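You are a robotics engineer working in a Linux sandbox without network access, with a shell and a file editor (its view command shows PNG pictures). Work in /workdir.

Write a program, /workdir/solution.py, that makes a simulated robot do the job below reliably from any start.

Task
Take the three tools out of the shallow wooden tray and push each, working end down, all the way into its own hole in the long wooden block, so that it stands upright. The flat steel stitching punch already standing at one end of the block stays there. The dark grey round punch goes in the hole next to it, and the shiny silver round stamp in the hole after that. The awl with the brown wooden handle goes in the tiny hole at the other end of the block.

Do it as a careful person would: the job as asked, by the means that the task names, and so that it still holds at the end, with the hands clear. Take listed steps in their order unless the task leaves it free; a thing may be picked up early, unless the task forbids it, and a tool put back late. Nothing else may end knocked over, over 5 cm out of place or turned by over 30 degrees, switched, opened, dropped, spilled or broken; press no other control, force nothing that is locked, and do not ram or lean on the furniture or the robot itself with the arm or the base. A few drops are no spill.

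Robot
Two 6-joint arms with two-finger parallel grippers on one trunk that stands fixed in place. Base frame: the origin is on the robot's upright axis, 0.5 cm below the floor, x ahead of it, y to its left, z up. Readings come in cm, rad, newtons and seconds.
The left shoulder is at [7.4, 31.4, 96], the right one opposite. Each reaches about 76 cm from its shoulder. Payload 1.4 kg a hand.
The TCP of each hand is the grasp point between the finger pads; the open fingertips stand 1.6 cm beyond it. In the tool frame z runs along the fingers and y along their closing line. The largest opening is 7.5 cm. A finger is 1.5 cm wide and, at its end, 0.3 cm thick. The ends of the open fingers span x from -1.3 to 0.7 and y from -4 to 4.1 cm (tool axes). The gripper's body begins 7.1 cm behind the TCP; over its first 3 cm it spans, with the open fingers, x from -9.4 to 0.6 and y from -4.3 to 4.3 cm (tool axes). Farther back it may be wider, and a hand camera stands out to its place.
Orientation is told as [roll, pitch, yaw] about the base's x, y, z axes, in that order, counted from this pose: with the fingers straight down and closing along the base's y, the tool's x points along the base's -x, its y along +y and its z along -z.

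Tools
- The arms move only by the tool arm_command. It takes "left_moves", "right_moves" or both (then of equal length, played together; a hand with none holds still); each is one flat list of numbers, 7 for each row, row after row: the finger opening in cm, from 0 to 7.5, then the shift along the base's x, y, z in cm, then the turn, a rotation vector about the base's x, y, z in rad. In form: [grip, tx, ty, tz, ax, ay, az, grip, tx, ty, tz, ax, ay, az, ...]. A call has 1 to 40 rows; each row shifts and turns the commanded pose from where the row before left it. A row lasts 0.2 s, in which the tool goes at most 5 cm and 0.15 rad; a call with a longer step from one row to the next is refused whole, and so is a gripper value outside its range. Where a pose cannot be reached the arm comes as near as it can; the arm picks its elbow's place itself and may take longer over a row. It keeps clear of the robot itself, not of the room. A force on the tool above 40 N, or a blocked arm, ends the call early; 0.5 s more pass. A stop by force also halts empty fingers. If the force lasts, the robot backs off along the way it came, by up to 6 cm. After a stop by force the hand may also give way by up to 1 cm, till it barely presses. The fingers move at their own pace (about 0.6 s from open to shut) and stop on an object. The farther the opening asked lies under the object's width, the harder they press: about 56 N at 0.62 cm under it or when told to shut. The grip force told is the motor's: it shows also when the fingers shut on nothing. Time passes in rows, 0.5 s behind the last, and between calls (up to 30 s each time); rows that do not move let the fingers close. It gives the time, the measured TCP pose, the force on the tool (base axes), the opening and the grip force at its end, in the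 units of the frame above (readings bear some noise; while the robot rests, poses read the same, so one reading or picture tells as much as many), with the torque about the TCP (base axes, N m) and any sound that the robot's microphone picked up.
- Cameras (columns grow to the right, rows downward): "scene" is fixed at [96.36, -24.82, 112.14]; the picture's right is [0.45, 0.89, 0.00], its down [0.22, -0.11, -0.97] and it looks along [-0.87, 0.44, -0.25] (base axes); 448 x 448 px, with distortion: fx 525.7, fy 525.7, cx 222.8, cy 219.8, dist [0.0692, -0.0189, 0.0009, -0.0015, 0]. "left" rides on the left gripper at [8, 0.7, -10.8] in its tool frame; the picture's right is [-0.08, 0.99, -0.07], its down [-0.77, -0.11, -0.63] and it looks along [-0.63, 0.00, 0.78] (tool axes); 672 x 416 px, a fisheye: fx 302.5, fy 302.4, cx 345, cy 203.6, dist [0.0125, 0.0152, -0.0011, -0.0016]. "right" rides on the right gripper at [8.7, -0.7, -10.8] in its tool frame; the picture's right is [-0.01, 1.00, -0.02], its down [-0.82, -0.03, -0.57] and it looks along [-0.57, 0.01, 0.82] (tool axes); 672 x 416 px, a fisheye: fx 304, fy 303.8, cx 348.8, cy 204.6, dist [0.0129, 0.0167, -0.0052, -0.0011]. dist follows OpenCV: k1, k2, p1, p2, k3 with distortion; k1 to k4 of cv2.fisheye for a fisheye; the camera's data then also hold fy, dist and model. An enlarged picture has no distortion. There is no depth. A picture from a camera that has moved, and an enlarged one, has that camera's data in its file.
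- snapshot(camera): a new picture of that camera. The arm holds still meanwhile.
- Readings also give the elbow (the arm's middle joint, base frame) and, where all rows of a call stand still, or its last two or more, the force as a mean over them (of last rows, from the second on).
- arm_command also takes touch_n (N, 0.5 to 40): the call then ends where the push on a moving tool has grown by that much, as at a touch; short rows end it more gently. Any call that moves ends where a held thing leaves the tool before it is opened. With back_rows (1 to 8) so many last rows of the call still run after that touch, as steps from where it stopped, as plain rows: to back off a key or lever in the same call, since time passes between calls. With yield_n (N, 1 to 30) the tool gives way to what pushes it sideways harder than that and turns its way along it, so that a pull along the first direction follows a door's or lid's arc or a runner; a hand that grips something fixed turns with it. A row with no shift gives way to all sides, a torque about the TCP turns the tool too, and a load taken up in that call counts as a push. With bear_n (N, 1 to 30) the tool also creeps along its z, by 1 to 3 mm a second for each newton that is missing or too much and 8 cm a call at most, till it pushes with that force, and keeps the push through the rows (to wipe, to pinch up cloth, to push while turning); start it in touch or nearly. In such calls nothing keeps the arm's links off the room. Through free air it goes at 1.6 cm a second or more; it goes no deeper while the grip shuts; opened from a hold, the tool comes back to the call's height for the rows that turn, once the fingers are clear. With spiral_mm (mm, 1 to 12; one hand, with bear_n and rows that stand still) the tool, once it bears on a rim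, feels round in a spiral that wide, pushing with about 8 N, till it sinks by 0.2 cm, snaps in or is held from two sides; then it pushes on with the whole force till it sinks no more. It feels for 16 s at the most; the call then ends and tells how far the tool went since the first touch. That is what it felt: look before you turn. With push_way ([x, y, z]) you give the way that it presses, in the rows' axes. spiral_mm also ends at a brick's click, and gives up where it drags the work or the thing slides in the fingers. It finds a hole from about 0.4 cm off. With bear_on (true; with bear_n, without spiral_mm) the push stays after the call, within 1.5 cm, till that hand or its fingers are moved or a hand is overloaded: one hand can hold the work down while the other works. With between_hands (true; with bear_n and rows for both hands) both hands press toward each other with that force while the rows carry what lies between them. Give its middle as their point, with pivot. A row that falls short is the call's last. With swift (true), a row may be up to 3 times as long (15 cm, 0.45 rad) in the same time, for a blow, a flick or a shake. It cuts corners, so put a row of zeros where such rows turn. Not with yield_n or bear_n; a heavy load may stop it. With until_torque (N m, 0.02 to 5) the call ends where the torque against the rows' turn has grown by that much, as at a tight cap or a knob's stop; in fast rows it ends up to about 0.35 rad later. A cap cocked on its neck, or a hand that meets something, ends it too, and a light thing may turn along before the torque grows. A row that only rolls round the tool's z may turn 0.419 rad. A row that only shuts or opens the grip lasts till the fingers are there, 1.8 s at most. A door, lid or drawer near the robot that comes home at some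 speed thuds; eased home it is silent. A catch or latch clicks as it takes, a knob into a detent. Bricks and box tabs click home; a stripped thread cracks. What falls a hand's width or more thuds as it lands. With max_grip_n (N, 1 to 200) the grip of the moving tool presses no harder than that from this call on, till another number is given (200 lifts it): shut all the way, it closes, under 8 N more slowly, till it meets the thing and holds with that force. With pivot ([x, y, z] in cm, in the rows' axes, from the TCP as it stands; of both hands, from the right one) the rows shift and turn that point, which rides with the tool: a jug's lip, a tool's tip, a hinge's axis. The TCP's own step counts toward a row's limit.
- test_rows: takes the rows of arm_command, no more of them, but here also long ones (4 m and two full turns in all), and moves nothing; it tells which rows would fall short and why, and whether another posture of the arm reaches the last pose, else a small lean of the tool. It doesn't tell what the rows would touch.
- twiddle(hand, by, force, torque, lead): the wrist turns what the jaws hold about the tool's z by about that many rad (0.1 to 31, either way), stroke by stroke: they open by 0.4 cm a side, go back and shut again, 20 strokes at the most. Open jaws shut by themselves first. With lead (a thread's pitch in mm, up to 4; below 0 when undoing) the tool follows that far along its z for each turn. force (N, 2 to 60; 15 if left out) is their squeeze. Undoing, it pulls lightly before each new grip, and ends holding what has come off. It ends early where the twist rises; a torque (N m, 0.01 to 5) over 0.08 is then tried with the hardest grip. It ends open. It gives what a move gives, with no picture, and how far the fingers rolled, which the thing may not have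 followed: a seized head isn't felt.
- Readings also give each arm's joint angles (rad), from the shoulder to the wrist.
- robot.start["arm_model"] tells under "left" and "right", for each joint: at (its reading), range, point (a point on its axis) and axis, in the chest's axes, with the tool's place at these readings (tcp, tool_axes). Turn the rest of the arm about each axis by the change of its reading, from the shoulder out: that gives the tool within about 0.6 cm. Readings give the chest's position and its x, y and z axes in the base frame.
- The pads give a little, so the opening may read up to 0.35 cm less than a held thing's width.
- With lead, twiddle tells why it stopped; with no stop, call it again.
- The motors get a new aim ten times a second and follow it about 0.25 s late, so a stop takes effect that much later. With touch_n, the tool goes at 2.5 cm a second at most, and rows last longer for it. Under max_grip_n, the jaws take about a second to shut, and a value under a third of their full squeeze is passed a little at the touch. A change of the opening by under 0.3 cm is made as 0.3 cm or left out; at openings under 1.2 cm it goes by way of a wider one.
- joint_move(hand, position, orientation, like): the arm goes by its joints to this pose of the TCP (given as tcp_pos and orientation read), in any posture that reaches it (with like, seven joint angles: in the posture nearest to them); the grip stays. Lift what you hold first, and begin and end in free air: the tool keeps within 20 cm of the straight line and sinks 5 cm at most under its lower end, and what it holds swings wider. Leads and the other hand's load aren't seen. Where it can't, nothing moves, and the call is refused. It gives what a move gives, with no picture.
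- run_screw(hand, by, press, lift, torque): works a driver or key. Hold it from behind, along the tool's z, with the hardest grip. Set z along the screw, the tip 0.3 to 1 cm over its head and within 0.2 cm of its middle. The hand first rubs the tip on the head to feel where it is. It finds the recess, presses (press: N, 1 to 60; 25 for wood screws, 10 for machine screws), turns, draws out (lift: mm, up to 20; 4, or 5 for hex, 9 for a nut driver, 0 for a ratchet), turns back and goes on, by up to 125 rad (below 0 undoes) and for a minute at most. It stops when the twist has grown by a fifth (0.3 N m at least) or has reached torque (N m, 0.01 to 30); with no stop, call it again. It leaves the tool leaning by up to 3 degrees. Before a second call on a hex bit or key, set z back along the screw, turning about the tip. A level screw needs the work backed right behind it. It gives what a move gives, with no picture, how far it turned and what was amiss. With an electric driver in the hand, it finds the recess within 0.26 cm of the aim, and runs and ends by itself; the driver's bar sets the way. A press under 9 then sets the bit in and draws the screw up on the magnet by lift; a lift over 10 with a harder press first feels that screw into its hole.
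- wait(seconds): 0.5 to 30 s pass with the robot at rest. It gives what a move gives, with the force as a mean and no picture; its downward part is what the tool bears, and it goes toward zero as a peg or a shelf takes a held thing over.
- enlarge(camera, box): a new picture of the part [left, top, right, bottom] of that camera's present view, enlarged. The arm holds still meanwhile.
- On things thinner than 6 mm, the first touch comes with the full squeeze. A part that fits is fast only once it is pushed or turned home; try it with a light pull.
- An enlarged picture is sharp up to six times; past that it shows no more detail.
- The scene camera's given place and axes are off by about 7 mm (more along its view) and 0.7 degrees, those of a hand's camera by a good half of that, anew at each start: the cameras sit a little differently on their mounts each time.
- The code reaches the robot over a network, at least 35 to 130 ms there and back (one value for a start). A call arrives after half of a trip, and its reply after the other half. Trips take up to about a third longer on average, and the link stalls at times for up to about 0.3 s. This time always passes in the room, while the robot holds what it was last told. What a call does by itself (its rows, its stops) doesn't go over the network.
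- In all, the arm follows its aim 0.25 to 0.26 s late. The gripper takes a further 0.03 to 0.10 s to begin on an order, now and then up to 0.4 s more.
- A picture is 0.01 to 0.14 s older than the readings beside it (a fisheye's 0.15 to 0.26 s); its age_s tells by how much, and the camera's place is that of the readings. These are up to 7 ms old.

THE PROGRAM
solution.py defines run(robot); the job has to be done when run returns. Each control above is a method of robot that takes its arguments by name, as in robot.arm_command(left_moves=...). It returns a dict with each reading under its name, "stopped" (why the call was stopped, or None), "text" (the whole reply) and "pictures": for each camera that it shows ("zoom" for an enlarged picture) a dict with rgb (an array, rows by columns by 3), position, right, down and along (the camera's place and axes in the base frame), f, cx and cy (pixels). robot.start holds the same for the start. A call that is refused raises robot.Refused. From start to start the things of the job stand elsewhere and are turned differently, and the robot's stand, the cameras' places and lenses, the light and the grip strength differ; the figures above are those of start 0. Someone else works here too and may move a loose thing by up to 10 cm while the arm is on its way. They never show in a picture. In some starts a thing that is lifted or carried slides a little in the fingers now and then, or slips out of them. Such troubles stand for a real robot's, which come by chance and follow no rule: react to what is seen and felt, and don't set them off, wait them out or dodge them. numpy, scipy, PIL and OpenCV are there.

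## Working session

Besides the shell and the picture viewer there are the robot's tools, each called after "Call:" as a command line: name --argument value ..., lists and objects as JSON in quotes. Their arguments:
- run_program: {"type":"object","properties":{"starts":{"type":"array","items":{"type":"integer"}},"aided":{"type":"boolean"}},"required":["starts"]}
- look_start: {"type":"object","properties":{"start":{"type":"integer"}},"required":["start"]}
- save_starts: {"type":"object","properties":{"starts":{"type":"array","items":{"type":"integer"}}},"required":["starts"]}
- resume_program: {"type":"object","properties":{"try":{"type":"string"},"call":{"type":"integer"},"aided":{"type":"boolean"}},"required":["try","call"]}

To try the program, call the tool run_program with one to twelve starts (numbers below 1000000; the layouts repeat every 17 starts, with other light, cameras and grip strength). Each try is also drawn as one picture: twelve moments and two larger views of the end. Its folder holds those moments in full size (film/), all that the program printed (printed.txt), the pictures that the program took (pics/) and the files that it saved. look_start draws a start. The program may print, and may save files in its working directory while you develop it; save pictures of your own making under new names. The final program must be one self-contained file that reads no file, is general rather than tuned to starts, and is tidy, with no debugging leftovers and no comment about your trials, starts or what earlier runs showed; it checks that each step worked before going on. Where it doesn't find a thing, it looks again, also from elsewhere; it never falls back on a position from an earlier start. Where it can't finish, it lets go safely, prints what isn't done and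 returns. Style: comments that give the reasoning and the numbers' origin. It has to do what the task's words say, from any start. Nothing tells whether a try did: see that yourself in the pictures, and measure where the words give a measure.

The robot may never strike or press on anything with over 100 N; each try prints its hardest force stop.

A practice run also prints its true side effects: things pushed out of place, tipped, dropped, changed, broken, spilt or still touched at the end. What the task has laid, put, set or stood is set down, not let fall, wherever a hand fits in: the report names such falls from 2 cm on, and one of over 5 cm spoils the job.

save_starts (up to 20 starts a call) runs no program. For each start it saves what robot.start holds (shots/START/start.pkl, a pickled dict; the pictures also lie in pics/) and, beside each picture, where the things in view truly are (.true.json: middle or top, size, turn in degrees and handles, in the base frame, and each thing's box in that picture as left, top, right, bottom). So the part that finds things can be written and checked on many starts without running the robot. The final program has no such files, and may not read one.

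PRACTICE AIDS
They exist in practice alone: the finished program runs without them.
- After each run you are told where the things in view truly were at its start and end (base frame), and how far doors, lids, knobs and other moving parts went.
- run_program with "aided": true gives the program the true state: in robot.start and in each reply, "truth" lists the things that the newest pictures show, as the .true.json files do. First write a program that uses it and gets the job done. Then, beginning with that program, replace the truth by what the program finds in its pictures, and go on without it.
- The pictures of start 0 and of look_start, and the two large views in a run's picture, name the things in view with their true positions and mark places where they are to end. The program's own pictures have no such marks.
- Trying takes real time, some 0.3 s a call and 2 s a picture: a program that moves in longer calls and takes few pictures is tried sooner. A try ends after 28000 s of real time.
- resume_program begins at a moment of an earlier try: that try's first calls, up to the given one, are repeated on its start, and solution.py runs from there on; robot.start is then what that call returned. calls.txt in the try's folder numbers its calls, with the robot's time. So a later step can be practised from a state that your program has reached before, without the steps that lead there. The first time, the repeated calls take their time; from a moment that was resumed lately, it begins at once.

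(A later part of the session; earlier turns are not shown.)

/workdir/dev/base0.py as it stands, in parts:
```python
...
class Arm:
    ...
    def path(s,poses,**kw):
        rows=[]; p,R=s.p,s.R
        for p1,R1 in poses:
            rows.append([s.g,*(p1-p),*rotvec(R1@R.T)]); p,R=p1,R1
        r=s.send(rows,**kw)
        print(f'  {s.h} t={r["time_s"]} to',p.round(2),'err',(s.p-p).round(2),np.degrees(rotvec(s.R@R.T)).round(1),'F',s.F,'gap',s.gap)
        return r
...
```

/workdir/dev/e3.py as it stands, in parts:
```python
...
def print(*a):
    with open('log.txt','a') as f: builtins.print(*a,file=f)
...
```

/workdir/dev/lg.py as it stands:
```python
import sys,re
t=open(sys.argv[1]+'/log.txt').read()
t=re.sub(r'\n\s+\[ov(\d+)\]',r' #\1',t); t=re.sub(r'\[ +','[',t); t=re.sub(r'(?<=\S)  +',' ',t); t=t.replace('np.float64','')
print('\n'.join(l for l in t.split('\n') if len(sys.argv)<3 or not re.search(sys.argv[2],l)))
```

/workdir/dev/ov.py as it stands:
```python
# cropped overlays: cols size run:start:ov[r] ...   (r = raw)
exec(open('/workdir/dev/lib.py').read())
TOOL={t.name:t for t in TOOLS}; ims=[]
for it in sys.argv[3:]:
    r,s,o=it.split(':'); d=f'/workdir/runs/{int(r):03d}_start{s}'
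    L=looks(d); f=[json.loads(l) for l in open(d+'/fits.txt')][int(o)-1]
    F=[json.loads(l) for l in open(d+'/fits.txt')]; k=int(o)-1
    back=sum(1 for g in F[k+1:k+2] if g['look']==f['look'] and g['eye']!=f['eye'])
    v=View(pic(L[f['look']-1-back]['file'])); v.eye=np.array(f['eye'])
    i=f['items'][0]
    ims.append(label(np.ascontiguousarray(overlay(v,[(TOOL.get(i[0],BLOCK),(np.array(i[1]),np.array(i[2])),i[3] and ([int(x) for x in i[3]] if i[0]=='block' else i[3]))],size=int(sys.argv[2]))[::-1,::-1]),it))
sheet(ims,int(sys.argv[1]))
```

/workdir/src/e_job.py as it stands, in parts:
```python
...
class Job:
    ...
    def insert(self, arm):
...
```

```bash
cd /workdir && python dev/st.py 017; python dev/lg.py runs/017_start110 'travel|posts|block |pad|ov0|steer|sight' | cut -c1-230
```

```text
017_start109 cal ['0.86', '0.72'] ["END 533.8 ['awl', 'round punch', 'round stamp']"]
    awl   M.93/.4 M1.09 G1.08 d-0.5 L1.20 M.63/.39 G.87 R2.74 hhiP | S0.60 B0.95 z-3.1 lean2
    stamp M1.09/.86 M1.09 G1.12 d-0.5 L0.65 M.88/.66 G.82 R0.53 <<91 right hand got no firm hold of stamp>> M.86/.73 G.88 R0.65 hiP | S0.67 B0.85 z-3.2 lean1
    punch M1.0/.81 M1.21 G1.18 d-0.7 L0.91 {slip} <<145 punch slipped out of fingers>> M1.04/.76 M1.19 G1.16 d-0.5 L0.89 {slip} <<164 punch slipped out of fingers>> M1.23/.87 M1.24 G1.22 d0.1 L0.91 {185 None ["right hand out of reach, approached as far as the arm can: row 35 (row 35: the arm would meet the robot's body; short by 0.6 cm and 0.0 } <<185 right arm stopped on its way>> {187 None ["right hand out of reach, approached as far as the arm can: row 2 (row 2: the arm would meet the robot's body; short by 0.9 cm and 0.017 } {188 None ["right hand out of reach, approached as far as the arm can: row 2 (row 2: the arm would meet the robot's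 body; short by 0.6 cm and 0.017 } M1.0/.72 G.79 R0.91 hhiP I.70 I.80 I.64 | S0.84 B0.83 z-3.2 lean0
017_start110 cal ['0.8', '0.74'] ["END 679.3 ['awl', 'round punch', 'round stamp']"]
    awl   M.89/.34 <<20 awl not expected>> M.71/.4 M.63 <<36 awl not expected>> M.88/.36 M.69 G.77 d-0.4 L1.30 M.72/.33 G.94 R2.69 hhhhiP | S0.62 B0.97 z-3.2 lean2
    stamp M1.0/.82 M.78 G.86 d-0.6 {slip} L0.00 G.13 <<124 stamp no longer seen>> M1.02/.81 M.81 G.80 d-0.6 R0.55 G.72 {150 None ['the right wrist leant on something, up to 12 N']} d-0.3 {151 None ['the right wrist leant on something, up to 12 N']} G.66 {153 stopped in row 7 (right hand): the arm was blocked (forearm on something outside); the commanded pose is now the measured one ['the right wrist} d-1.9 {154 stopped in row 5 (right hand): the arm was blocked (forearm on something outside); the commanded pose is now the measured one ['the right forea} <<154 right arm stopped on its way>> {155 None ['the right forearm leant on something, up to 18 N', 'stops so far: 2']} <<155 right arm stopped on its way>> {156 None ['the right forearm leant on something, up to 17 N', 'stops so far: 2']} <<156 right arm stopped on its way>> {157 None ['stops so far: 2']} {159 None ['stops so far: 2']} {160 None ['stops so far: 2']} {162 None ['stops so far: 2']} {163 None ['stops so far: 2']} {165 None ['stops so far: 2']} M.87/1.07 {167 None ['stops so far: 2']} {168 None ['stops so far: 2']} {170 None ['stops so far: 2']} M.9 {172 None ['stops so far: 2']} G.91 {174 None ['stops so far: 2']} d-1.0 {175 None ['stops so far: 2']} L0.64 {176 None ['stops so far: 2']} {177 None ['stops so far: 2']} {178 None ['stops so far: 2']} {179 None ['stops so far: 2']} {181 None ['stops so far: 2']} M.85/.82 {183 None ['stops so far: 2']} G.86 {185 None ['stops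 so far: 2']} {186 None ['stops so far: 2']} R0.68 {187 None ['stops so far: 2']} {188 None ['stops so far: 2']} {189 None ['stops so far: 2']} {190 None ['stops so far: 2']} {192 None ['stops so far: 2']} {193 None ['stops so far: 2']} h {196 None ['stops so far: 2']} h {199 None ['stops so far: 2']} i {202 None ['stops so far: 2']} {205 None ['stops so far: 2']} P {208 None ['stops so far: 2']} {209 None ['stops so far: 2']} {210 None ['stops so far: 2']} | S0.75 B0.87 z-3.2 lean0
    punch {213 None ['stops so far: 2']} {214 None ['stops so far: 2']} {216 None ['stops so far: 2']} {217 None ['stops so far: 2']} {219 None ['stops so far: 2']} {221 None ['stops so far: 2']} {222 None ['stops so far: 2']} {224 None ['stops so far: 2']} M1.17/.92 {226 None ['stops so far: 2']} {227 None ['stops so far: 2']} {229 None ['stops so far: 2']} M1.11 {231 None ['stops so far: 2']} G1.08 {233 None ['stops so far: 2']} d-0.5 {234 None ['stops so far: 2']} L0.88 {235 None ['stops so far: 2']} {236 None ['stops so far: 2']} {237 None ['stops so far: 2']} {238 None ['stops so far: 2']} {240 None ['stops so far: 2']} M1.06/.81 {242 None ['stops so far: 2']} G1.19 {244 None ['stops so far: 2']} {245 None ['stops so far: 2']} R0.94 {246 None ['stops so far: 2']} {247 None ['stops so far: 2']} {248 None ['stops so far: 2']} {249 None ['stops so far: 2']} {251 None ['stops so far: 2']} {252 None ['stops so far: 2']} h {255 None ['stops so far: 2']} i {258 None ['stops so far: 2']} {261 None ['stops so far: 2']} P {264 None ['stops so far: 2']} {265 None ['stops so far: 2']} {266 None ['stops so far: 2']} {269 None ['stops so far: 2']} I.73 I.97 I.74 {271 None ['stops so far: 2']} {272 None ['stops so far: 2']} | S0.80 B0.83 z-3.2 lean1
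017_start111 cal ['0.78', '0.86'] ["END 457.2 ['awl', 'round punch', 'round stamp']"]
    awl   M.7/.42 M.93 G.97 d-0.1 L1.22 M.66/.29 G.66 R2.70 hhiP | S0.64 B0.96 z-3.3 lean3
    stamp M.87/.86 M.94 G.96 d-0.8 L0.65 {slip} <<86 stamp slipped out of fingers>> M.94/.89 M.97 G1.02 d-0.7 L0.63 M.98/.8 G.86 R0.68 hhiP | S0.58 B0.88 z-3.4 lean1
    punch M1.03/.74 M1.16 G1.08 d-0.7 L0.89 M.97/.73 G1.26 R0.93 hiP I.76 I.97 I.74 | S0.86 B0.84 z-3.0 lean0
017_start112 cal ['0.69', '0.78'] ["END 416.9 ['awl', 'round punch', 'round stamp']"]
    awl   M.9/.42 M.85 G.83 d-0.4 L1.07 M.71/.59 G.79 R2.74 hhhhiP | S0.65 B0.98 z-3.1 lean6
    stamp M1.11/.84 M1.15 G1.16 d-0.5 L0.63 M.95/.76 G.79 R0.67 hhiP | S0.72 B0.86 z-3.2 lean0
    punch M1.18/.79 M1.16 G1.10 d-0.6 L0.89 M.96/.84 G.92 R0.93 hhiP I.76 I.94 I.83 | S0.88 B0.84 z-3.2 lean1
017_start115 cal ['0.7', '0.68'] ["END 421.5 ['awl', 'round punch', 'round stamp']"]
    awl   M.91/.41 M.87 G.91 d-0.2 L1.11 M.76/.47 G.73 R2.73 hhiP | S0.63 B0.97 z-3.2 lean6
    stamp M1.0/.9 M1.21 G1.28 d-0.5 L0.63 M.8/.68 G.72 R0.63 hhiP | S0.69 B0.86 z-3.2 lean1
    punch M1.16/.93 M1.16 G1.07 d-0.6 L0.88 M.95/.64 G1.04 R0.90 hhiP I.73 I.96 I.77 | S0.82 B0.83 z-3.1 lean1
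017_start117 cal ['0.83', '0.85'] ["END 425.2 ['awl', 'round punch', 'round stamp']"]
    awl   M.87/.52 M1.05 G1.12 d-0.1 L1.20 M.83/.59 G.75 R2.72 hhiP | S0.67 B0.97 z-3.1 lean2
    stamp M.98/.94 M1.04 G1.05 d-0.7 L0.62 M1.01/.87 G1.05 R0.64 hhiP | S0.68 B0.88 z-3.1 lean1
    punch M1.23/.95 M1.2 G1.20 d-0.9 L0.88 M1.15/.82 G1.21 R0.90 hiP I.76 I.98 I.71 | S0.82 B0.85 z-3.2 lean0
calibrate 0.8 [-0.26 0.05 0.03]
calibrate 0.74 [-0.28 -0.16 1.27]
===== awl 4.8
block? [48. -13. 80.] 0.83 [51.68 -28.3 83.55] [0. -0. 1.]
    lying awl
    lying awl
    lying awl ((0.97), array([52.3, -6. , 82.6]))
  grasp left 5.1 (1, 30) 0 0.53
  examine [(-45, 45)] 0.32
    lying awl ((0.98), array([54. , -5.8, 81.9]))
measure [(0.89), (0.34)] [53.35 -5.25 82.06] [0. 0.07 -0.19] [0.8 -0.59 0.06] [0.11 -1.48 0.18] [] #001 #002
TROUBLE 20 36.1 the awl is not where it was expected
    lying awl ((0.88), array([53.1, -5.4, 82.5]))
  grasp left 5.1 (1, 35) 0 0.72
  examine [(-30, 45)] 0.34
    lying awl ((0.97), array([53.6, -5.8, 82.1]))
measure [(0.71), (0.4)] [53.37 -5.21 81.83] [-0.08 0.3 0.34] [0.8 -0.6 0.02] [0.05 0.21 0.2 ] [] #003 #004
  grasp left 5.1 (1, 35) 0 0.66
measure [(0.63)] [53.13 -5.62 81.82] [-0.04 -0.47 0.03] [0.8 -0.6 0.03] [0.13 -0.41 0.19] [] #005 #006
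TROUBLE 36 87.5 the awl is not where it was expected
    lying awl ((0.92), array([53.1, -5.5, 82.5]))
  grasp left 5.1 (1, 30) 0 0.49
  examine [(-30, 45)] 0.34
    lying awl ((0.97), array([53.4, -5.8, 82.4]))
measure [(0.88), (0.36)] [53.37 -5.19 81.94] [-0.18 0.4 0.63] [0.8 -0.59 0.08] [1.14 -4. -0.11] [] #007 #008
  grasp left 5.1 (1, 30) 0 0.42
measure [(0.69)] [53.22 -5.65 81.67] [-0. -0.46 0.31] [0.81 -0.58 0.1 ] [-0.47 -1.05 -0.97] [] #009 #010
  grasp left 5.1 (1, 30) 0 0.41
glance 0.77 [-0.2 -0.47 -0.02] [0.43 0.41 0.96] #011
down [-0.55 0.09 -0.44] [-7.0, 8.1, 0.4]
  take left 1.3 [-1.6, 2.7, 1.2] [2.7, 0.2, 2.2]
  handover [51.48 -5.24 91.73] [0.43 -0.75 0.5 ] 0.4 1.41 6 [-0.6 0.74 1.16 0.32 -0.36 0.26] [0.04 0.93 0.9 0.9 1.11 0.14]
measure [(0.72), (0.33)] [52.92 -8.52 95.09] [0.26 1.33 -0.24] [0.48 -0.76 0.43] [-2.85 1.09 2.04] [] #012 #013
glance 0.94 [0.43 0.12 -0.05] [-0.52 2.38 0.36] #014
  take right 2.69 [4.2, -3.4, -0.6] [-6.9, 0.9, -0.6]
block? [51.74 -28.32 79.6 ] 0.98 [51.52 -28.25 83.93] [0.01 -0.01 1. ]
  insertion right 0.3 0.0 9.72
  observer (60, 20, 32)
===== round stamp 243.8
    lying round stamp
    lying round stamp ((0.94), array([55., -3., 80.])) ((0.9), array([53.9, -3.1, 81. ]))
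  grasp left 3.5 (-1, -25) -10 0.26
  examine [(-45, 45)] 0.45
    lying round stamp ((0.88), array([52.8, -3.2, 81.4])) ((0.86), array([53.7, -4.9, 79. ]))
measure [(1.0), (0.82)] [52.83 -3.41 81.18] [0.12 -0.3 0.18] [-0.99 -0.14 -0.05] [-2.04 -1.89 -0.28] [(np.float32(1.37), np.float32(0.89)), (np.float32(1.59), np.float32(1.03))] #031 #032
  grasp left 3.5 (-1, -25) -10 0.38
measure [(0.78)] [53.99 -3.36 80.96] [-0.95 -0.07 0.71] [-0.99 -0.14 -0.05] [-0.14 -0.47 -0.36] [(np.float32(1.82), np.float32(1.01)), (np.float32(1.91), np.float32(1.13))] #033 #034
  grasp left 3.5 (-1, -25) -10 0.23
glance 0.86 [0.18 0.16 -0.05] [-0.28 0.47 -0.69] #035
down [-0.67 -0.72 -0.57] [3.2, -3.6, 2.2]
   !! 121 stopped in row 1 (left hand): the held thing left the tool; the commanded pose is now the measured one ['stopped in row 1 (left hand): the held thing left the tool; the commanded pose is now the measured one']
  take left 0.0 [-1.0, 0.7, -1.1] [-0.2, 0.4, -0.4]
glance 0.13 [-2.54 0.04 1.09] [-2.08 1.22 -4.82] #036
TROUBLE 124 306.8 the round stamp is no longer where it was seen
    lying round stamp ((1.07), array([53.8, -6.1, 80.9])) ((0.95), array([54.4, -5.7, 79.6]))
  grasp left 3.5 (-1, -25) -15 0.21
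  examine [(-30, 45)] 0.29
    lying round stamp ((0.98), array([54.5, -7.6, 80.5])) ((0.93), array([53.8, -7.1, 81.4]))
measure [(1.02), (0.81)] [53.88 -7.29 80.78] [0.36 -0.18 0.51] [-1. -0.05 -0.05] [-0.46 -0.59 -0.42] [(np.float32(1.34), np.float32(0.92)), (np.float32(1.6), np.float32(1.03))] #037 #038
  grasp right 8.9 (1, 25) 0 1.01
measure [(0.81)] [54.57 -6.98 81.64] [-1.01 0.28 -0.49] [-0.99 -0.13 -0.01] [-1.6 2.36 -3.99] [(np.float32(1.3), np.float32(1.16)), (np.float32(1.36), np.float32(1.29))] #039 #040
  grasp right 8.9 (1, 25) 0 0.98
glance 0.8 [0.61 0.06 -0.28] [-0.27 0.18 -0.58] #041
down [-0.52 0.5 -0.57] [-1.4, 0.1, 4.0]
  take right 0.55 [3.1, -0.1, 1.8] [-1.6, 0.1, 4.0]
glance 0.72 [-0.87 0.52 0.27] [0.16 1.18 0.33] #042
   !! 150 None ['the right wrist leant on something, up to 12 N']
down [-2. 4.08 -0.3 ] [-3.7, 1.2, 9.4]
   !! 151 None ['the right wrist leant on something, up to 12 N']
glance 0.66 [-0.13 -0.4 0. ] [-0.33 0.48 -0.57] #043
   !! 153 stopped in row 7 (right hand): the arm was blocked (forearm on something outside); the commanded pose is now the measured one ['the right wrist leant on something, up to 20 N', 'stops so far: 1', 'stopped in row 7 (right
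down [-1.12 2.21 -1.95] [-0.1, -0.3, 0.5]
   !! 154 stopped in row 5 (right hand): the arm was blocked (forearm on something outside); the commanded pose is now the measured one ['the right forearm leant on something, up to 22 N', 'stops so far: 2', 'stopped in row 5 (rig
TROUBLE 154 390.8 the right arm was stopped on its way
   !! 155 None ['the right forearm leant on something, up to 18 N', 'stops so far: 2']
TROUBLE 155 393.7 the right arm was stopped on its way
   !! 156 None ['the right forearm leant on something, up to 17 N', 'stops so far: 2']
TROUBLE 156 400.7 the right arm was stopped on its way
   !! 157 None ['stops so far: 2']
    lying round stamp ((0.91), array([54.1, -4.5, 80.9])) ((0.86), array([54.9, -4.1, 79.5]))
  grasp left 3.5 (-1, -25) -15 0.33
  examine [(-45, 45)] 0.33
   !! 159 None ['stops so far: 2']
   !! 160 None ['stops so far: 2']
    lying round stamp ((1.0), array([54.5, -7.2, 78.7])) ((0.96), array([54.1, -5.6, 81. ]))
   !! 162 None ['stops so far: 2']
   !! 163 None ['stops so far: 2']
   !! 165 None ['stops so far: 2']
measure [(0.87), (1.07)] [54.1 -5.73 81.01] [-1.14 0.53 1. ] [-1. -0.02 -0.05] [115.51 121.38 45.37] [(np.float32(1.29), np.float32(0.91)), (np.float32(1.52), np.float32(1.01))] #044 #045
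  grasp left 3.5 (-1, -25) -15 0.19
   !! 167 None ['stops so far: 2']
   !! 168 None ['stops so far: 2']
   !! 170 None ['stops so far: 2']
measure [(0.9)] [54.59 -5.26 81.16] [-0.57 0.41 -0.03] [-1. -0.02 -0.04] [-0.15 0.95 -0.33] [(np.float32(1.81), np.float32(1.12)), (np.float32(1.72), np.float32(1.03))] #046 #047
  grasp left 3.5 (-1, -25) -15 0.15
   !! 172 None ['stops so far: 2']
glance 0.91 [0.55 -0.18 -0.11] [0.05 -0.2 0.11] #048
   !! 174 None ['stops so far: 2']
down [-0.41 0.03 -0.99] [4.0, -1.8, 4.7]
   !! 175 None ['stops so far: 2']
  take left 0.64 [3.0, -1.2, 3.4] [3.1, 0.6, 3.0]
   !! 176 None ['stops so far: 2']
  handover [58.51 -3.43 93.09] [-0.87 -0. 0.5 ] 0.61 1.65 0 [-0.3 0.85 1.28 0.13 -0.87 -1.41] [0.6 0.27 2.18 -0.6 0.01 -1.06]
   !! 177 None ['stops so far: 2']
   !! 178 None ['stops so far: 2']
   !! 179 None ['stops so far: 2']
   !! 181 None ['stops so far: 2']
measure [(0.85), (0.82)] [53.27 -1.9 97.45] [-2.59 -0.71 -0.34] [-0.82 0.02 0.57] [-3.14 3.38 2.09] [] #049 #050
   !! 183 None ['stops so far: 2']
glance 0.86 [0.3 0.25 -0.2 ] [-0.43 -3.07 0.33] #051
   !! 185 None ['stops so far: 2']
   !! 186 None ['stops so far: 2']
  take right 0.68 [5.4, -2.0, -1.9] [-2.3, -0.6, 1.2]
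   !! 187 None ['stops so far: 2']
   !! 188 None ['stops so far: 2']
   !! 189 None ['stops so far: 2']
   !! 190 None ['stops so far: 2']
block? [51.06 -28.95 80.72] 0.97 [50.46 -31.06 83.74] [0. -0. 1.]
  insertion right 0.3 0.0 8.82
   !! 192 None ['stops so far: 2']
  observer (55, 20, 40)
   !! 193 None ['stops so far: 2']
   !! 196 None ['stops so far: 2']
   !! 199 None ['stops so far: 2']
   !! 202 None ['stops so far: 2']
   !! 205 None ['stops so far: 2']
   !! 208 None ['stops so far: 2']
   !! 209 None ['stops so far: 2']
   !! 210 None ['stops so far: 2']
===== round punch 532.9
   !! 213 None ['stops so far: 2']
   !! 214 None ['stops so far: 2']
    lying round punch
   !! 216 None ['stops so far: 2']
   !! 217 None ['stops so far: 2']
    lying round punch ((1.16), array([53.2, 3.8, 80.9])) ((0.89), array([52.9, 3.8, 80.9]))
  grasp left 3.5 (-1, -20) 0 0.28
  examine [(-75, 45)] 0.36
   !! 219 None ['stops so far: 2']
    lying round punch ((1.21), array([51. , 3.5, 81.7])) ((1.07), array([51. , 3.4, 81.3]))
   !! 221 None ['stops so far: 2']
   !! 222 None ['stops so far: 2']
   !! 224 None ['stops so far: 2']
measure [(1.17), (0.92)] [50.84 2.87 81.43] [-0.3 -0.41 0.48] [-1. -0.07 -0.04] [-7.19 -2.58 -2.07] [(np.float32(1.72), np.float32(0.78)), (np.float32(1.69), np.float32(0.62))] #064 #065
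  grasp left 3.5 (-1, -20) 0 0.46
   !! 226 None ['stops so far: 2']
   !! 227 None ['stops so far: 2']
   !! 229 None ['stops so far: 2']
measure [(1.11)] [51.03 3.05 81.22] [-0.12 0.17 0.27] [-1. -0.06 0.01] [0.09 3. 0.3 ] [(np.float32(1.78), np.float32(0.34)), (np.float32(1.99), np.float32(0.42))] #066 #067
  grasp left 3.5 (-1, -20) 0 0.46
   !! 231 None ['stops so far: 2']
glance 1.08 [-0.21 0.02 0.08] [-0.05 1.02 -0.1 ] #068
   !! 233 None ['stops so far: 2']
down [-0.2 -0.23 -0.51] [4.2, -2.5, 2.6]
   !! 234 None ['stops so far: 2']
  take left 0.88 [0.9, -0.9, 1.0] [2.5, 0.7, 2.0]
   !! 235 None ['stops so far: 2']
  handover [57.72 5.28 96.25] [-0.75 -0.43 0.5 ] 0.39 1.79 23 [-0.26 0.71 1.08 0.82 -0.5 -1.28] [0.56 0.38 2.15 -0.98 0.25 -0.44]
   !! 236 None ['stops so far: 2']
   !! 237 None ['stops so far: 2']
   !! 238 None ['stops so far: 2']
   !! 240 None ['stops so far: 2']
measure [(1.06), (0.81)] [52.61 2.51 99.67] [-1.64 -0.16 -1.16] [-0.67 -0.59 0.46] [-5.47 -6.55 3.87] [] #069 #070
   !! 242 None ['stops so far: 2']
glance 1.19 [0.04 -0.22 0.39] [0.22 1.21 -0.17] #071
   !! 244 None ['stops so far: 2']
   !! 245 None ['stops so far: 2']
  take right 0.94 [1.3, -1.8, -1.2] [-2.7, -0.5, -0.2]
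   !! 246 None ['stops so far: 2']
   !! 247 None ['stops so far: 2']
   !! 248 None ['stops so far: 2']
   !! 249 None ['stops so far: 2']
block? [50.06 -31.44 80.75] 0.96 [50.6 -31.08 83.74] [-0.01 0. 1. ]
  insertion right 0.3 0.0 8.75
   !! 251 None ['stops so far: 2']
  observer (50, 20, 40)
   !! 252 None ['stops so far: 2']
   !! 255 None ['stops so far: 2']
   !! 258 None ['stops so far: 2']
   !! 261 None ['stops so far: 2']
   !! 264 None ['stops so far: 2']
   !! 265 None ['stops so far: 2']
   !! 266 None ['stops so far: 2']
   !! 269 None ['stops so far: 2']
block? [50.04 -31.36 80.6 ] 0.88 [50.67 -30.81 84.68] [-0.01 -0. 1. ]
  inspect awl 0.73 [0.08 -0.05 -2.8 ] [-0.04 0.03 1. ] #082
  inspect round punch 0.97 [0. -0. -3.15] [-0.01 0. 1. ] #083
  inspect round stamp 0.74 [-0.07 0.03 -2.1 ] [-0.01 0. 1. ] #084
   !! 271 None ['stops so far: 2']
   !! 272 None ['stops so far: 2']
END 679.3 ['awl', 'round punch', 'round stamp']
```

View /workdir/runs/017_start110/film.png

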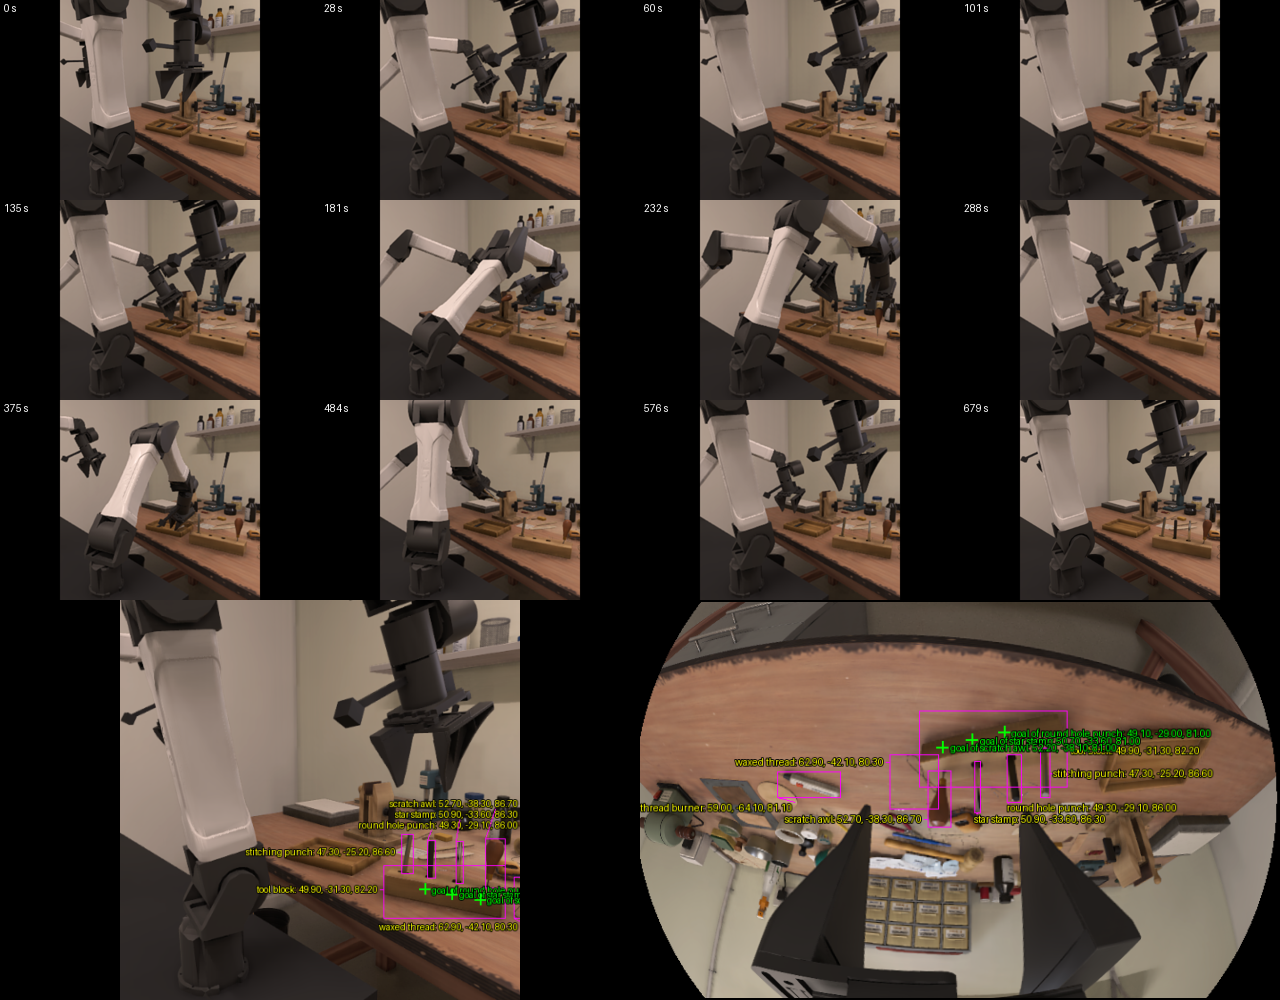

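```bash
cd /workdir && ls runs/017_start110/film; python - <<'E'
import json,numpy as np,sys
sys.path.insert(0,'.')
np.set_printoptions(precision=2,suppress=True,linewidth=200)
for l in open('runs/017_start110/rec.txt'):
    d=json.loads(l)
    if 116<=d['n']<=158:
        print(d['n'],d['call'],d['time_s'],list(d['kw'])[0],'L',d['left_tcp_pos'],d['left_finger_gap'],'R',d['right_tcp_pos'],d['right_orientation'],d['right_finger_gap'],d['right_wrist_force'],d['right_joint angles'])
E
```

```text
00_0s.png
01_28s.png
02_60s.png
03_101s.png
04_135s.png
05_181s.png
06_232s.png
07_288s.png
08_375s.png
09_484s.png
10_576s.png
11_679s.png
116 arm_command 291.8 left_moves L [48.68, -5.49, 91.0] 7.45 R [33.02, -36.58, 105.32] [-0.037, -0.423, -0.103] 7.48 [1.8, 0.8, 2.4] [-0.23, -0.164, 0.0, 1.695, 1.189, 1.555, -0.115]
117 enlarge 291.8 camera L [48.68, -5.49, 91.0] 7.45 R [33.02, -36.58, 105.32] [-0.037, -0.423, -0.103] 7.48 [1.8, 0.8, 2.4] [-0.23, -0.164, 0.0, 1.695, 1.189, 1.555, -0.115]
118 arm_command 299.1 left_moves L [53.34, -2.86, 85.22] 2.21 R [33.02, -36.58, 105.32] [-0.037, -0.423, -0.103] 7.48 [2.2, 0.5, 1.4] [-0.23, -0.164, 0.0, 1.695, 1.189, 1.555, -0.115]
119 enlarge 299.1 camera L [53.34, -2.86, 85.22] 2.21 R [33.02, -36.58, 105.32] [-0.037, -0.423, -0.103] 7.48 [2.2, 0.5, 1.4] [-0.23, -0.164, 0.0, 1.695, 1.189, 1.555, -0.115]
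120 arm_command 302.8 left_moves L [55.28, -3.07, 82.74] 2.21 R [33.02, -36.58, 105.32] [-0.037, -0.423, -0.103] 7.48 [1.7, 0.1, 2.3] [-0.23, -0.164, 0.0, 1.695, 1.189, 1.555, -0.115]
121 arm_command 304.3 left_moves L [55.3, -3.07, 82.83] 0.0 R [33.03, -36.56, 105.31] [-0.037, -0.423, -0.103] 7.48 [-0.2, 0.4, -0.4] [-0.229, -0.164, 0.0, 1.695, 1.189, 1.557, -0.115]
122 arm_command 305.2 left_moves L [55.31, -3.06, 82.82] 2.2 R [33.03, -36.56, 105.31] [-0.037, -0.423, -0.103] 7.48 [0.3, 0.1, -0.7] [-0.229, -0.164, 0.0, 1.695, 1.189, 1.557, -0.115]
123 arm_command 306.8 left_moves L [53.74, -2.12, 85.2] 1.6 R [33.03, -36.56, 105.31] [-0.037, -0.423, -0.103] 7.48 [-0.1, 0.7, 0.3] [-0.229, -0.164, 0.0, 1.695, 1.189, 1.557, -0.115]
124 enlarge 306.8 camera L [53.74, -2.12, 85.2] 1.6 R [33.03, -36.56, 105.31] [-0.037, -0.423, -0.103] 7.48 [-0.1, 0.7, 0.3] [-0.229, -0.164, 0.0, 1.695, 1.189, 1.557, -0.115]
125 arm_command 309.7 left_moves L [51.86, -0.94, 87.73] 1.6 R [33.03, -36.56, 105.31] [-0.037, -0.423, -0.103] 7.48 [0.1, 0.6, -0.4] [-0.229, -0.164, 0.0, 1.695, 1.189, 1.555, -0.115]
126 arm_command 315.5 left_moves L [33.09, 36.08, 105.35] 1.6 R [33.03, -36.56, 105.31] [-0.037, -0.423, -0.103] 7.48 [0.1, 0.0, -0.8] [-0.229, -0.164, 0.0, 1.695, 1.189, 1.555, -0.115]
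127 arm_command 319.7 right_moves L [33.09, 36.08, 105.35] 1.6 R [46.03, -9.8, 104.3] [-0.04, -0.346, 0.604] 7.48 [-6.3, -4.8, -5.4] [0.478, 0.668, 0.0, 0.661, 1.463, 1.567, -0.119]
128 enlarge 319.7 camera L [33.09, 36.08, 105.35] 1.6 R [46.03, -9.8, 104.3] [-0.04, -0.346, 0.604] 7.48 [-6.3, -4.8, -5.4] [0.478, 0.668, 0.0, 0.661, 1.463, 1.567, -0.119]
129 arm_command 324.7 right_moves L [33.09, 36.08, 105.35] 1.6 R [33.15, -36.34, 104.95] [-0.021, -0.419, -0.099] 7.48 [2.5, -0.3, 3.1] [-0.23, -0.161, 0.0, 1.705, 1.178, 1.539, -0.12]
130 arm_command 330.9 left_moves L [50.18, -4.05, 93.49] 7.48 R [33.15, -36.34, 104.94] [-0.021, -0.419, -0.099] 7.48 [3.0, 0.8, 1.9] [-0.23, -0.161, 0.0, 1.705, 1.178, 1.539, -0.12]
131 enlarge 330.9 camera L [50.18, -4.05, 93.49] 7.48 R [33.15, -36.34, 104.94] [-0.021, -0.419, -0.099] 7.48 [3.0, 0.8, 1.9] [-0.23, -0.161, 0.0, 1.705, 1.178, 1.539, -0.12]
132 arm_command 334.1 left_moves L [50.33, 2.13, 89.15] 7.48 R [33.15, -36.34, 104.94] [-0.021, -0.419, -0.099] 7.48 [2.0, 0.3, 2.0] [-0.23, -0.161, 0.0, 1.705, 1.178, 1.539, -0.12]
133 arm_command 335.5 left_moves L [50.48, 1.23, 90.3] 7.48 R [33.15, -36.34, 104.94] [-0.021, -0.419, -0.099] 7.48 [2.6, 0.6, 1.5] [-0.23, -0.161, 0.0, 1.705, 1.178, 1.539, -0.12]
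134 enlarge 335.5 camera L [50.48, 1.23, 90.3] 7.48 R [33.15, -36.34, 104.94] [-0.021, -0.419, -0.099] 7.48 [2.6, 0.6, 1.5] [-0.23, -0.161, 0.0, 1.705, 1.178, 1.539, -0.12]
135 arm_command 337.8 left_moves L [50.5, -4.87, 93.37] 7.48 R [33.15, -36.34, 104.94] [-0.021, -0.419, -0.099] 7.48 [2.9, 0.1, 2.3] [-0.23, -0.161, 0.0, 1.705, 1.178, 1.539, -0.12]
136 enlarge 337.8 camera L [50.5, -4.87, 93.37] 7.48 R [33.15, -36.34, 104.94] [-0.021, -0.419, -0.099] 7.48 [2.9, 0.1, 2.3] [-0.23, -0.161, 0.0, 1.705, 1.178, 1.539, -0.12]
137 arm_command 352.9 left_moves L [33.53, 36.05, 105.13] 7.48 R [33.15, -36.34, 104.94] [-0.021, -0.419, -0.099] 7.48 [3.2, 0.2, 2.7] [-0.23, -0.161, 0.0, 1.705, 1.178, 1.539, -0.12]
138 arm_command 359.3 right_moves L [33.53, 36.05, 105.13] 7.48 R [45.11, -2.41, 88.53] [-0.001, -0.437, 0.051] 7.48 [0.0, 0.1, 0.8] [0.651, 0.646, 0.0, 1.351, 0.777, 1.812, 0.555]
139 arm_command 360.6 right_moves L [33.53, 36.05, 105.13] 7.48 R [45.01, -3.28, 87.78] [-0.007, -0.43, 0.054] 7.48 [7.5, 6.3, -0.1] [0.637, 0.635, 0.0, 1.4, 0.745, 1.808, 0.541]
140 enlarge 360.6 camera L [33.53, 36.05, 105.13] 7.48 R [45.01, -3.28, 87.78] [-0.007, -0.43, 0.054] 7.48 [7.5, 6.3, -0.1] [0.637, 0.635, 0.0, 1.4, 0.745, 1.808, 0.541]
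141 arm_command 362.8 right_moves L [33.53, 36.05, 105.13] 7.48 R [45.68, -10.25, 87.93] [-0.002, -0.435, 0.049] 7.48 [2.7, 1.5, -0.8] [0.492, 0.499, 0.0, 1.611, 0.634, 1.754, 0.407]
142 enlarge 362.8 camera L [33.53, 36.05, 105.13] 7.48 R [45.68, -10.25, 87.93] [-0.002, -0.435, 0.049] 7.48 [2.7, 1.5, -0.8] [0.492, 0.499, 0.0, 1.611, 0.634, 1.754, 0.407]
143 arm_command 370.3 right_moves L [33.53, 36.05, 105.13] 7.48 R [48.88, -7.77, 85.7] [0.009, -0.44, 0.125] 2.12 [-6.7, -4.8, -1.2] [0.499, 0.661, 0.0, 1.449, 0.614, 1.717, 0.339]
144 enlarge 370.3 camera L [33.53, 36.05, 105.13] 7.48 R [48.88, -7.77, 85.7] [0.009, -0.44, 0.125] 2.12 [-6.7, -4.8, -1.2] [0.499, 0.661, 0.0, 1.449, 0.614, 1.717, 0.339]
145 arm_command 374.9 right_moves L [33.53, 36.05, 105.13] 7.48 R [49.93, -7.86, 83.23] [0.536, -0.394, -0.077] 2.12 [-1.4, 0.1, 4.0] [0.318, 0.66, 0.0, 1.67, 0.25, 1.22, 0.387]
146 arm_command 375.8 right_moves L [33.53, 36.05, 105.13] 7.48 R [50.0, -7.79, 83.09] [0.546, -0.394, -0.079] 0.55 [-1.6, 0.1, 4.0] [0.316, 0.665, 0.0, 1.67, 0.239, 1.21, 0.389]
147 arm_command 376.8 right_moves L [33.53, 36.05, 105.13] 7.48 R [49.95, -7.55, 83.23] [0.562, -0.393, -0.077] 2.14 [-0.8, -0.6, 5.1] [0.316, 0.665, 0.0, 1.672, 0.232, 1.194, 0.391]
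148 arm_command 378.4 right_moves L [33.53, 36.05, 105.13] 7.48 R [48.46, -9.82, 84.99] [0.506, -0.388, -0.071] 1.54 [3.9, 2.5, -0.7] [0.293, 0.569, 0.0, 1.728, 0.311, 1.229, 0.358]
149 enlarge 378.4 camera L [33.53, 36.05, 105.13] 7.48 R [48.46, -9.82, 84.99] [0.506, -0.388, -0.071] 1.54 [3.9, 2.5, -0.7] [0.293, 0.569, 0.0, 1.728, 0.311, 1.229, 0.358]
150 arm_command 383.2 right_moves L [33.53, 36.05, 105.13] 7.48 R [52.21, -6.59, 86.53] [1.147, -0.307, -0.232] 1.54 [-3.7, 1.2, 9.4] [0.18, 0.766, 0.0, 1.731, -0.239, 0.667, 0.663]
151 arm_command 385.0 right_moves L [33.53, 36.05, 105.13] 7.48 R [50.73, -9.58, 86.62] [1.134, -0.276, -0.229] 1.54 [4.7, 2.8, 3.1] [0.119, 0.712, 0.0, 1.794, -0.162, 0.621, 0.597]
152 enlarge 385.0 camera L [33.53, 36.05, 105.13] 7.48 R [50.73, -9.58, 86.62] [1.134, -0.276, -0.229] 1.54 [4.7, 2.8, 3.1] [0.119, 0.712, 0.0, 1.794, -0.162, 0.621, 0.597]
153 arm_command 388.7 right_moves L [33.56, 36.04, 105.13] 7.48 R [51.29, -9.62, 84.94] [1.225, -0.194, -0.25] 1.54 [-0.1, -0.3, 0.5] [0.098, 0.822, 0.0, 1.773, -0.309, 0.531, 0.723]
154 arm_command 390.8 right_moves L [33.57, 36.02, 105.13] 7.48 R [51.97, -10.01, 88.5] [1.381, -0.251, -0.235] 1.54 [0.5, -0.4, 0.9] [0.072, 0.82, 0.0, 1.777, -0.536, 0.398, 0.859]
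155 arm_command 393.7 right_moves L [33.57, 36.02, 105.13] 7.48 R [50.5, -13.46, 86.93] [1.37, -0.239, -0.23] 1.54 [1.3, 4.5, 9.6] [-0.003, 0.812, 0.0, 1.829, -0.442, 0.337, 0.726]
156 arm_command 400.7 right_moves L [33.57, 36.02, 105.13] 7.48 R [43.42, -12.26, 100.37] [-0.018, -0.349, 0.089] 7.5 [-4.8, -1.1, -1.7] [0.463, 0.426, 0.0, 1.206, 1.189, 1.712, 0.354]
157 arm_command 402.3 right_moves L [33.57, 36.02, 105.13] 7.48 R [45.36, -10.58, 104.32] [-0.033, -0.358, 0.255] 7.5 [-5.0, -3.3, -3.8] [0.478, 0.602, 0.0, 0.773, 1.422, 1.681, 0.211]
158 enlarge 402.3 camera L [33.57, 36.02, 105.13] 7.48 R [45.36, -10.58, 104.32] [-0.033, -0.358, 0.255] 7.5 [-5.0, -3.3, -3.8] [0.478, 0.602, 0.0, 0.773, 1.422, 1.681, 0.211]
```

```bash
cd /workdir && python dev/mont.py 4 400 017:110:o31 017:110:o33 017:110:o35 017:110:o36 017:110:o37 017:110:o39 017:110:o40 017:110:o41 017:110:o42 017:110:o43 017:110:o44 017:110:o48
```

```text
(no output)
```

```bash
cd /workdir && cat dev/ed.py; cat dev/lib.py; cat dev/t18.py; python dev/ov.py 5 320 017:110:1 017:110:2 017:110:3 017:110:4 017:110:5 017:110:6 017:110:7 017:110:8 017:110:9 017:110:10
```

```text
class Ed:
    def __init__(s,name): s.p=f'/workdir/src/{name}.py'; s.t=open(s.p).read()
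    def __enter__(s): return s
    def __exit__(s,k,*a):
        if not k: open(s.p,'w').write(s.t)
    def sub(s,old,new):
        assert s.t.count(old)==1,(s.t.count(old),old); s.t=s.t.replace(old,new)
    def between(s,a,b,new):
        i=s.t.index(a); j=s.t.index(b,i); s.t=s.t[:i]+new+s.t[j:]
import json,glob,sys,time,pickle,os
from PIL import Image
exec(''.join(open(f).read() for f in sorted(glob.glob('/workdir/src/[a-y]_*.py'))))
def log(*a): pass
def pic(f):
    d=json.load(open(f.replace('.png','.json'))); d['rgb']=np.array(Image.open(f).convert('RGB')); return d
def truth(s):
    th={}
    for c in ['scene','left','right']:
        for t in json.load(open(f'/workdir/shots/{s%17}/pics/000_{c}.true.json'))['things']: th.setdefault(t['name'],t)
    return th
TN={'awl':'scratch awl','round stamp':'star stamp','round punch':'round hole punch'}
def overlay(view,items,crop=True,size=400,edges=False):
    D=[view.drawn(pose,*view.outline(sh,pose,0.12,part))+(sh,) for sh,pose,part in items]
    if crop:
        P=np.vstack([d[0] for d in D]); c=(P.min(0)+P.max(0))/2; w=min((P.max(0)-P.min(0)).max()/2+15,400)
    else: c=view.size/2; w=336
    k=size/(2*w); M=np.array([[k,0,size/2-k*c[0]],[0,k,size/2-k*c[1]]])
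    im=cv2.warpAffine(view.rgb.astype(np.uint8),M,(size,size),flags=cv2.INTER_CUBIC)
    if edges:
        for p,wt in zip(view.edges*k+M[:,2],view.weights):
            if 0<=p[0]<size-1 and 0<=p[1]<size-1: im[int(p[1]+.5),int(p[0]+.5)]=(0,255*wt,255)
    for px,n,sh in D:
        b=view.pull(px,n,1.2,sh.signed)[1]
        for p,bb in zip(px*k+M[:,2],b): cv2.circle(im,tuple(np.clip(p*8,-1e5,1e5).round().astype(int)),6,(0,255,0) if bb>0.4 else (255,0,255),-1,cv2.LINE_AA,3)
    return im
def label(im,t): cv2.putText(im,t,(3,13),0,0.42,(0,255,255),1,cv2.LINE_AA); return im
def sheet(ims,cols,out='/workdir/dev/m.png'):
    ims=list(ims)
    while len(ims)%cols: ims.append(ims[0]*0)
    Image.fromarray(np.vstack([np.hstack(ims[i:i+cols]) for i in range(0,len(ims),cols)])).save(out)
np.set_printoptions(suppress=True,precision=2,linewidth=200)
def hand(d,h): return np.array(d[h+'_tcp_pos'],float),Rotation.from_euler('xyz',d[h+'_orientation']).as_matrix()@np.diag([-1.,1,-1])
def looks(run):
    recs=[json.loads(l) for l in open(run+'/rec.txt')]
    recs=[r for r in recs if r['call']=='enlarge']
    fs=sorted(glob.glob(run+'/pics/*zoom.png'),key=lambda f:int(os.path.basename(f).split('_')[0]))
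    for r,f in zip(recs,fs): r['file']=f; r['cam']=r['kw']['camera']; r['T']={t['name']:t for t in r.get('truth') or []}
    return recs
def rectify(v,plane,xr,yr,k):
    X,Y=np.meshgrid(np.arange(xr[0],xr[1],1/k),np.arange(yr[0],yr[1],1/k))
    px=v.pixels(placed(plane,np.stack([X,Y,0*X],-1))).astype(np.float32)
    im=cv2.remap(v.rgb,px[...,0],px[...,1],cv2.INTER_CUBIC)
    return np.clip(im,0,255)
def grid(im,xr,yr,k,st=1):
    im=np.ascontiguousarray(im.astype(np.uint8)); o=im.copy()
    for x in np.arange(np.ceil(xr[0]/st)*st,xr[1],st):
        cv2.line(o,(int((x-xr[0])*k),0),(int((x-xr[0])*k),9999),(0,255,255),1); cv2.putText(im,f'{x:g}',(int((x-xr[0])*k)+2,10),0,.35,(255,255,0))
    for y in np.arange(np.ceil(yr[0]/st)*st,yr[1],st):
        cv2.line(o,(0,int((y-yr[0])*k)),(9999,int((y-yr[0])*k)),(0,255,255),1); cv2.putText(im,f'{y:g}',(0,int((y-yr[0])*k)-2),0,.35,(255,255,0))
    return cv2.addWeighted(im,.8,o,.2,0)
def scatter(P,xr,yr,title,size=420):
    im=np.full((size,size,3),255,np.uint8); f=lambda x,y:(int((np.clip(x,*xr)-xr[0])/(xr[1]-xr[0])*(size-1)),int((yr[1]-np.clip(y,*yr))/(yr[1]-yr[0])*(size-1)))
    for x in np.linspace(*xr,9)[:-1]: cv2.line(im,f(x,yr[0]),f(x,yr[1]),(220,220,220)); cv2.putText(im,f'{x:.3g}',(f(x,0)[0]+2,size-4),0,.35,(0,0,0))
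    for y in np.linspace(*yr,9)[1:-1]: cv2.line(im,f(xr[0],y),f(xr[1],y),(220,220,220)); cv2.putText(im,f'{y:.3g}',(2,f(0,y)[1]-2),0,.35,(0,0,0))
    for x,y,c,r in P: cv2.circle(im,f(x,y),r,c,1,cv2.LINE_AA)
    cv2.putText(im,title,(60,14),0,.5,(0,0,0)); cv2.rectangle(im,(0,0),(size-1,size-1),(0,0,0)); return im
# replay in-air measure pairs with both directions
exec(open('/workdir/dev/lib.py').read())
TOOL={t.name:t for t in TOOLS}; rng=np.random.default_rng(0)
for d in sorted(sum([glob.glob(f'/workdir/runs/{r}') for r in sys.argv[2:]],[])):
    L=looks(d); F=[json.loads(l) for l in open(d+'/fits.txt')]; o=[]
    for a,b in zip(F,F[1:]):
        if len(a['items'])==1 and len(b['items'])==1 and a['look']==b['look'] and a['items'][0][0]==b['items'][0][0]!='block':
            tool=TOOL[a['items'][0][0]]
            pose=np.array(a['items'][0][1]),np.array(a['items'][0][2])
            if tool.name.split()[-1][0] not in sys.argv[1] or pose[0][2]<86: continue
            sights=[]
            for f,r in ((a,L[a['look']-2]),(b,L[a['look']-1])):
                v=View(pic(r['file'])); v.eye=np.array(f['eye']); sights.append((v,SAME,None))
            g=backed(pose,rng.uniform(-1.5,1.5,3)); found=[]; t0=time.time()
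            for guess in (g,tool.reversed(g)):
                found.append(survey(tool,guess,sights,5.5,1.1))
            rel=lambda p,q,v: np.array([(tool.at(p,9)-tool.at(q,9))@q[1][:,0],(tool.at(p,9)-tool.at(q,9))@unit(across(q[0]-v.eye,q[1][:,0]))]).round(1)
            o.append(f"{tool.name[-5:]}#{a['ov']} {found[0][0]:.2f}/{found[1][0]:.2f} {rel(found[0][1],pose,v)}")
            c=F[b['ov']]
            if c['look']==a['look']+1 and len(c['items'])==1:
                v=View(pic(L[c['look']-1]['file'])); v.eye=np.array(c['eye']); m,p=survey(tool,found[0][1],[(v,SAME,None)],2,1)
                o.append(f"G{m:.2f} {rel(p,found[0][1],v)} |")
    print(d[-12:],*o,f't{time.time()-t0:.0f}',flush=True)
```

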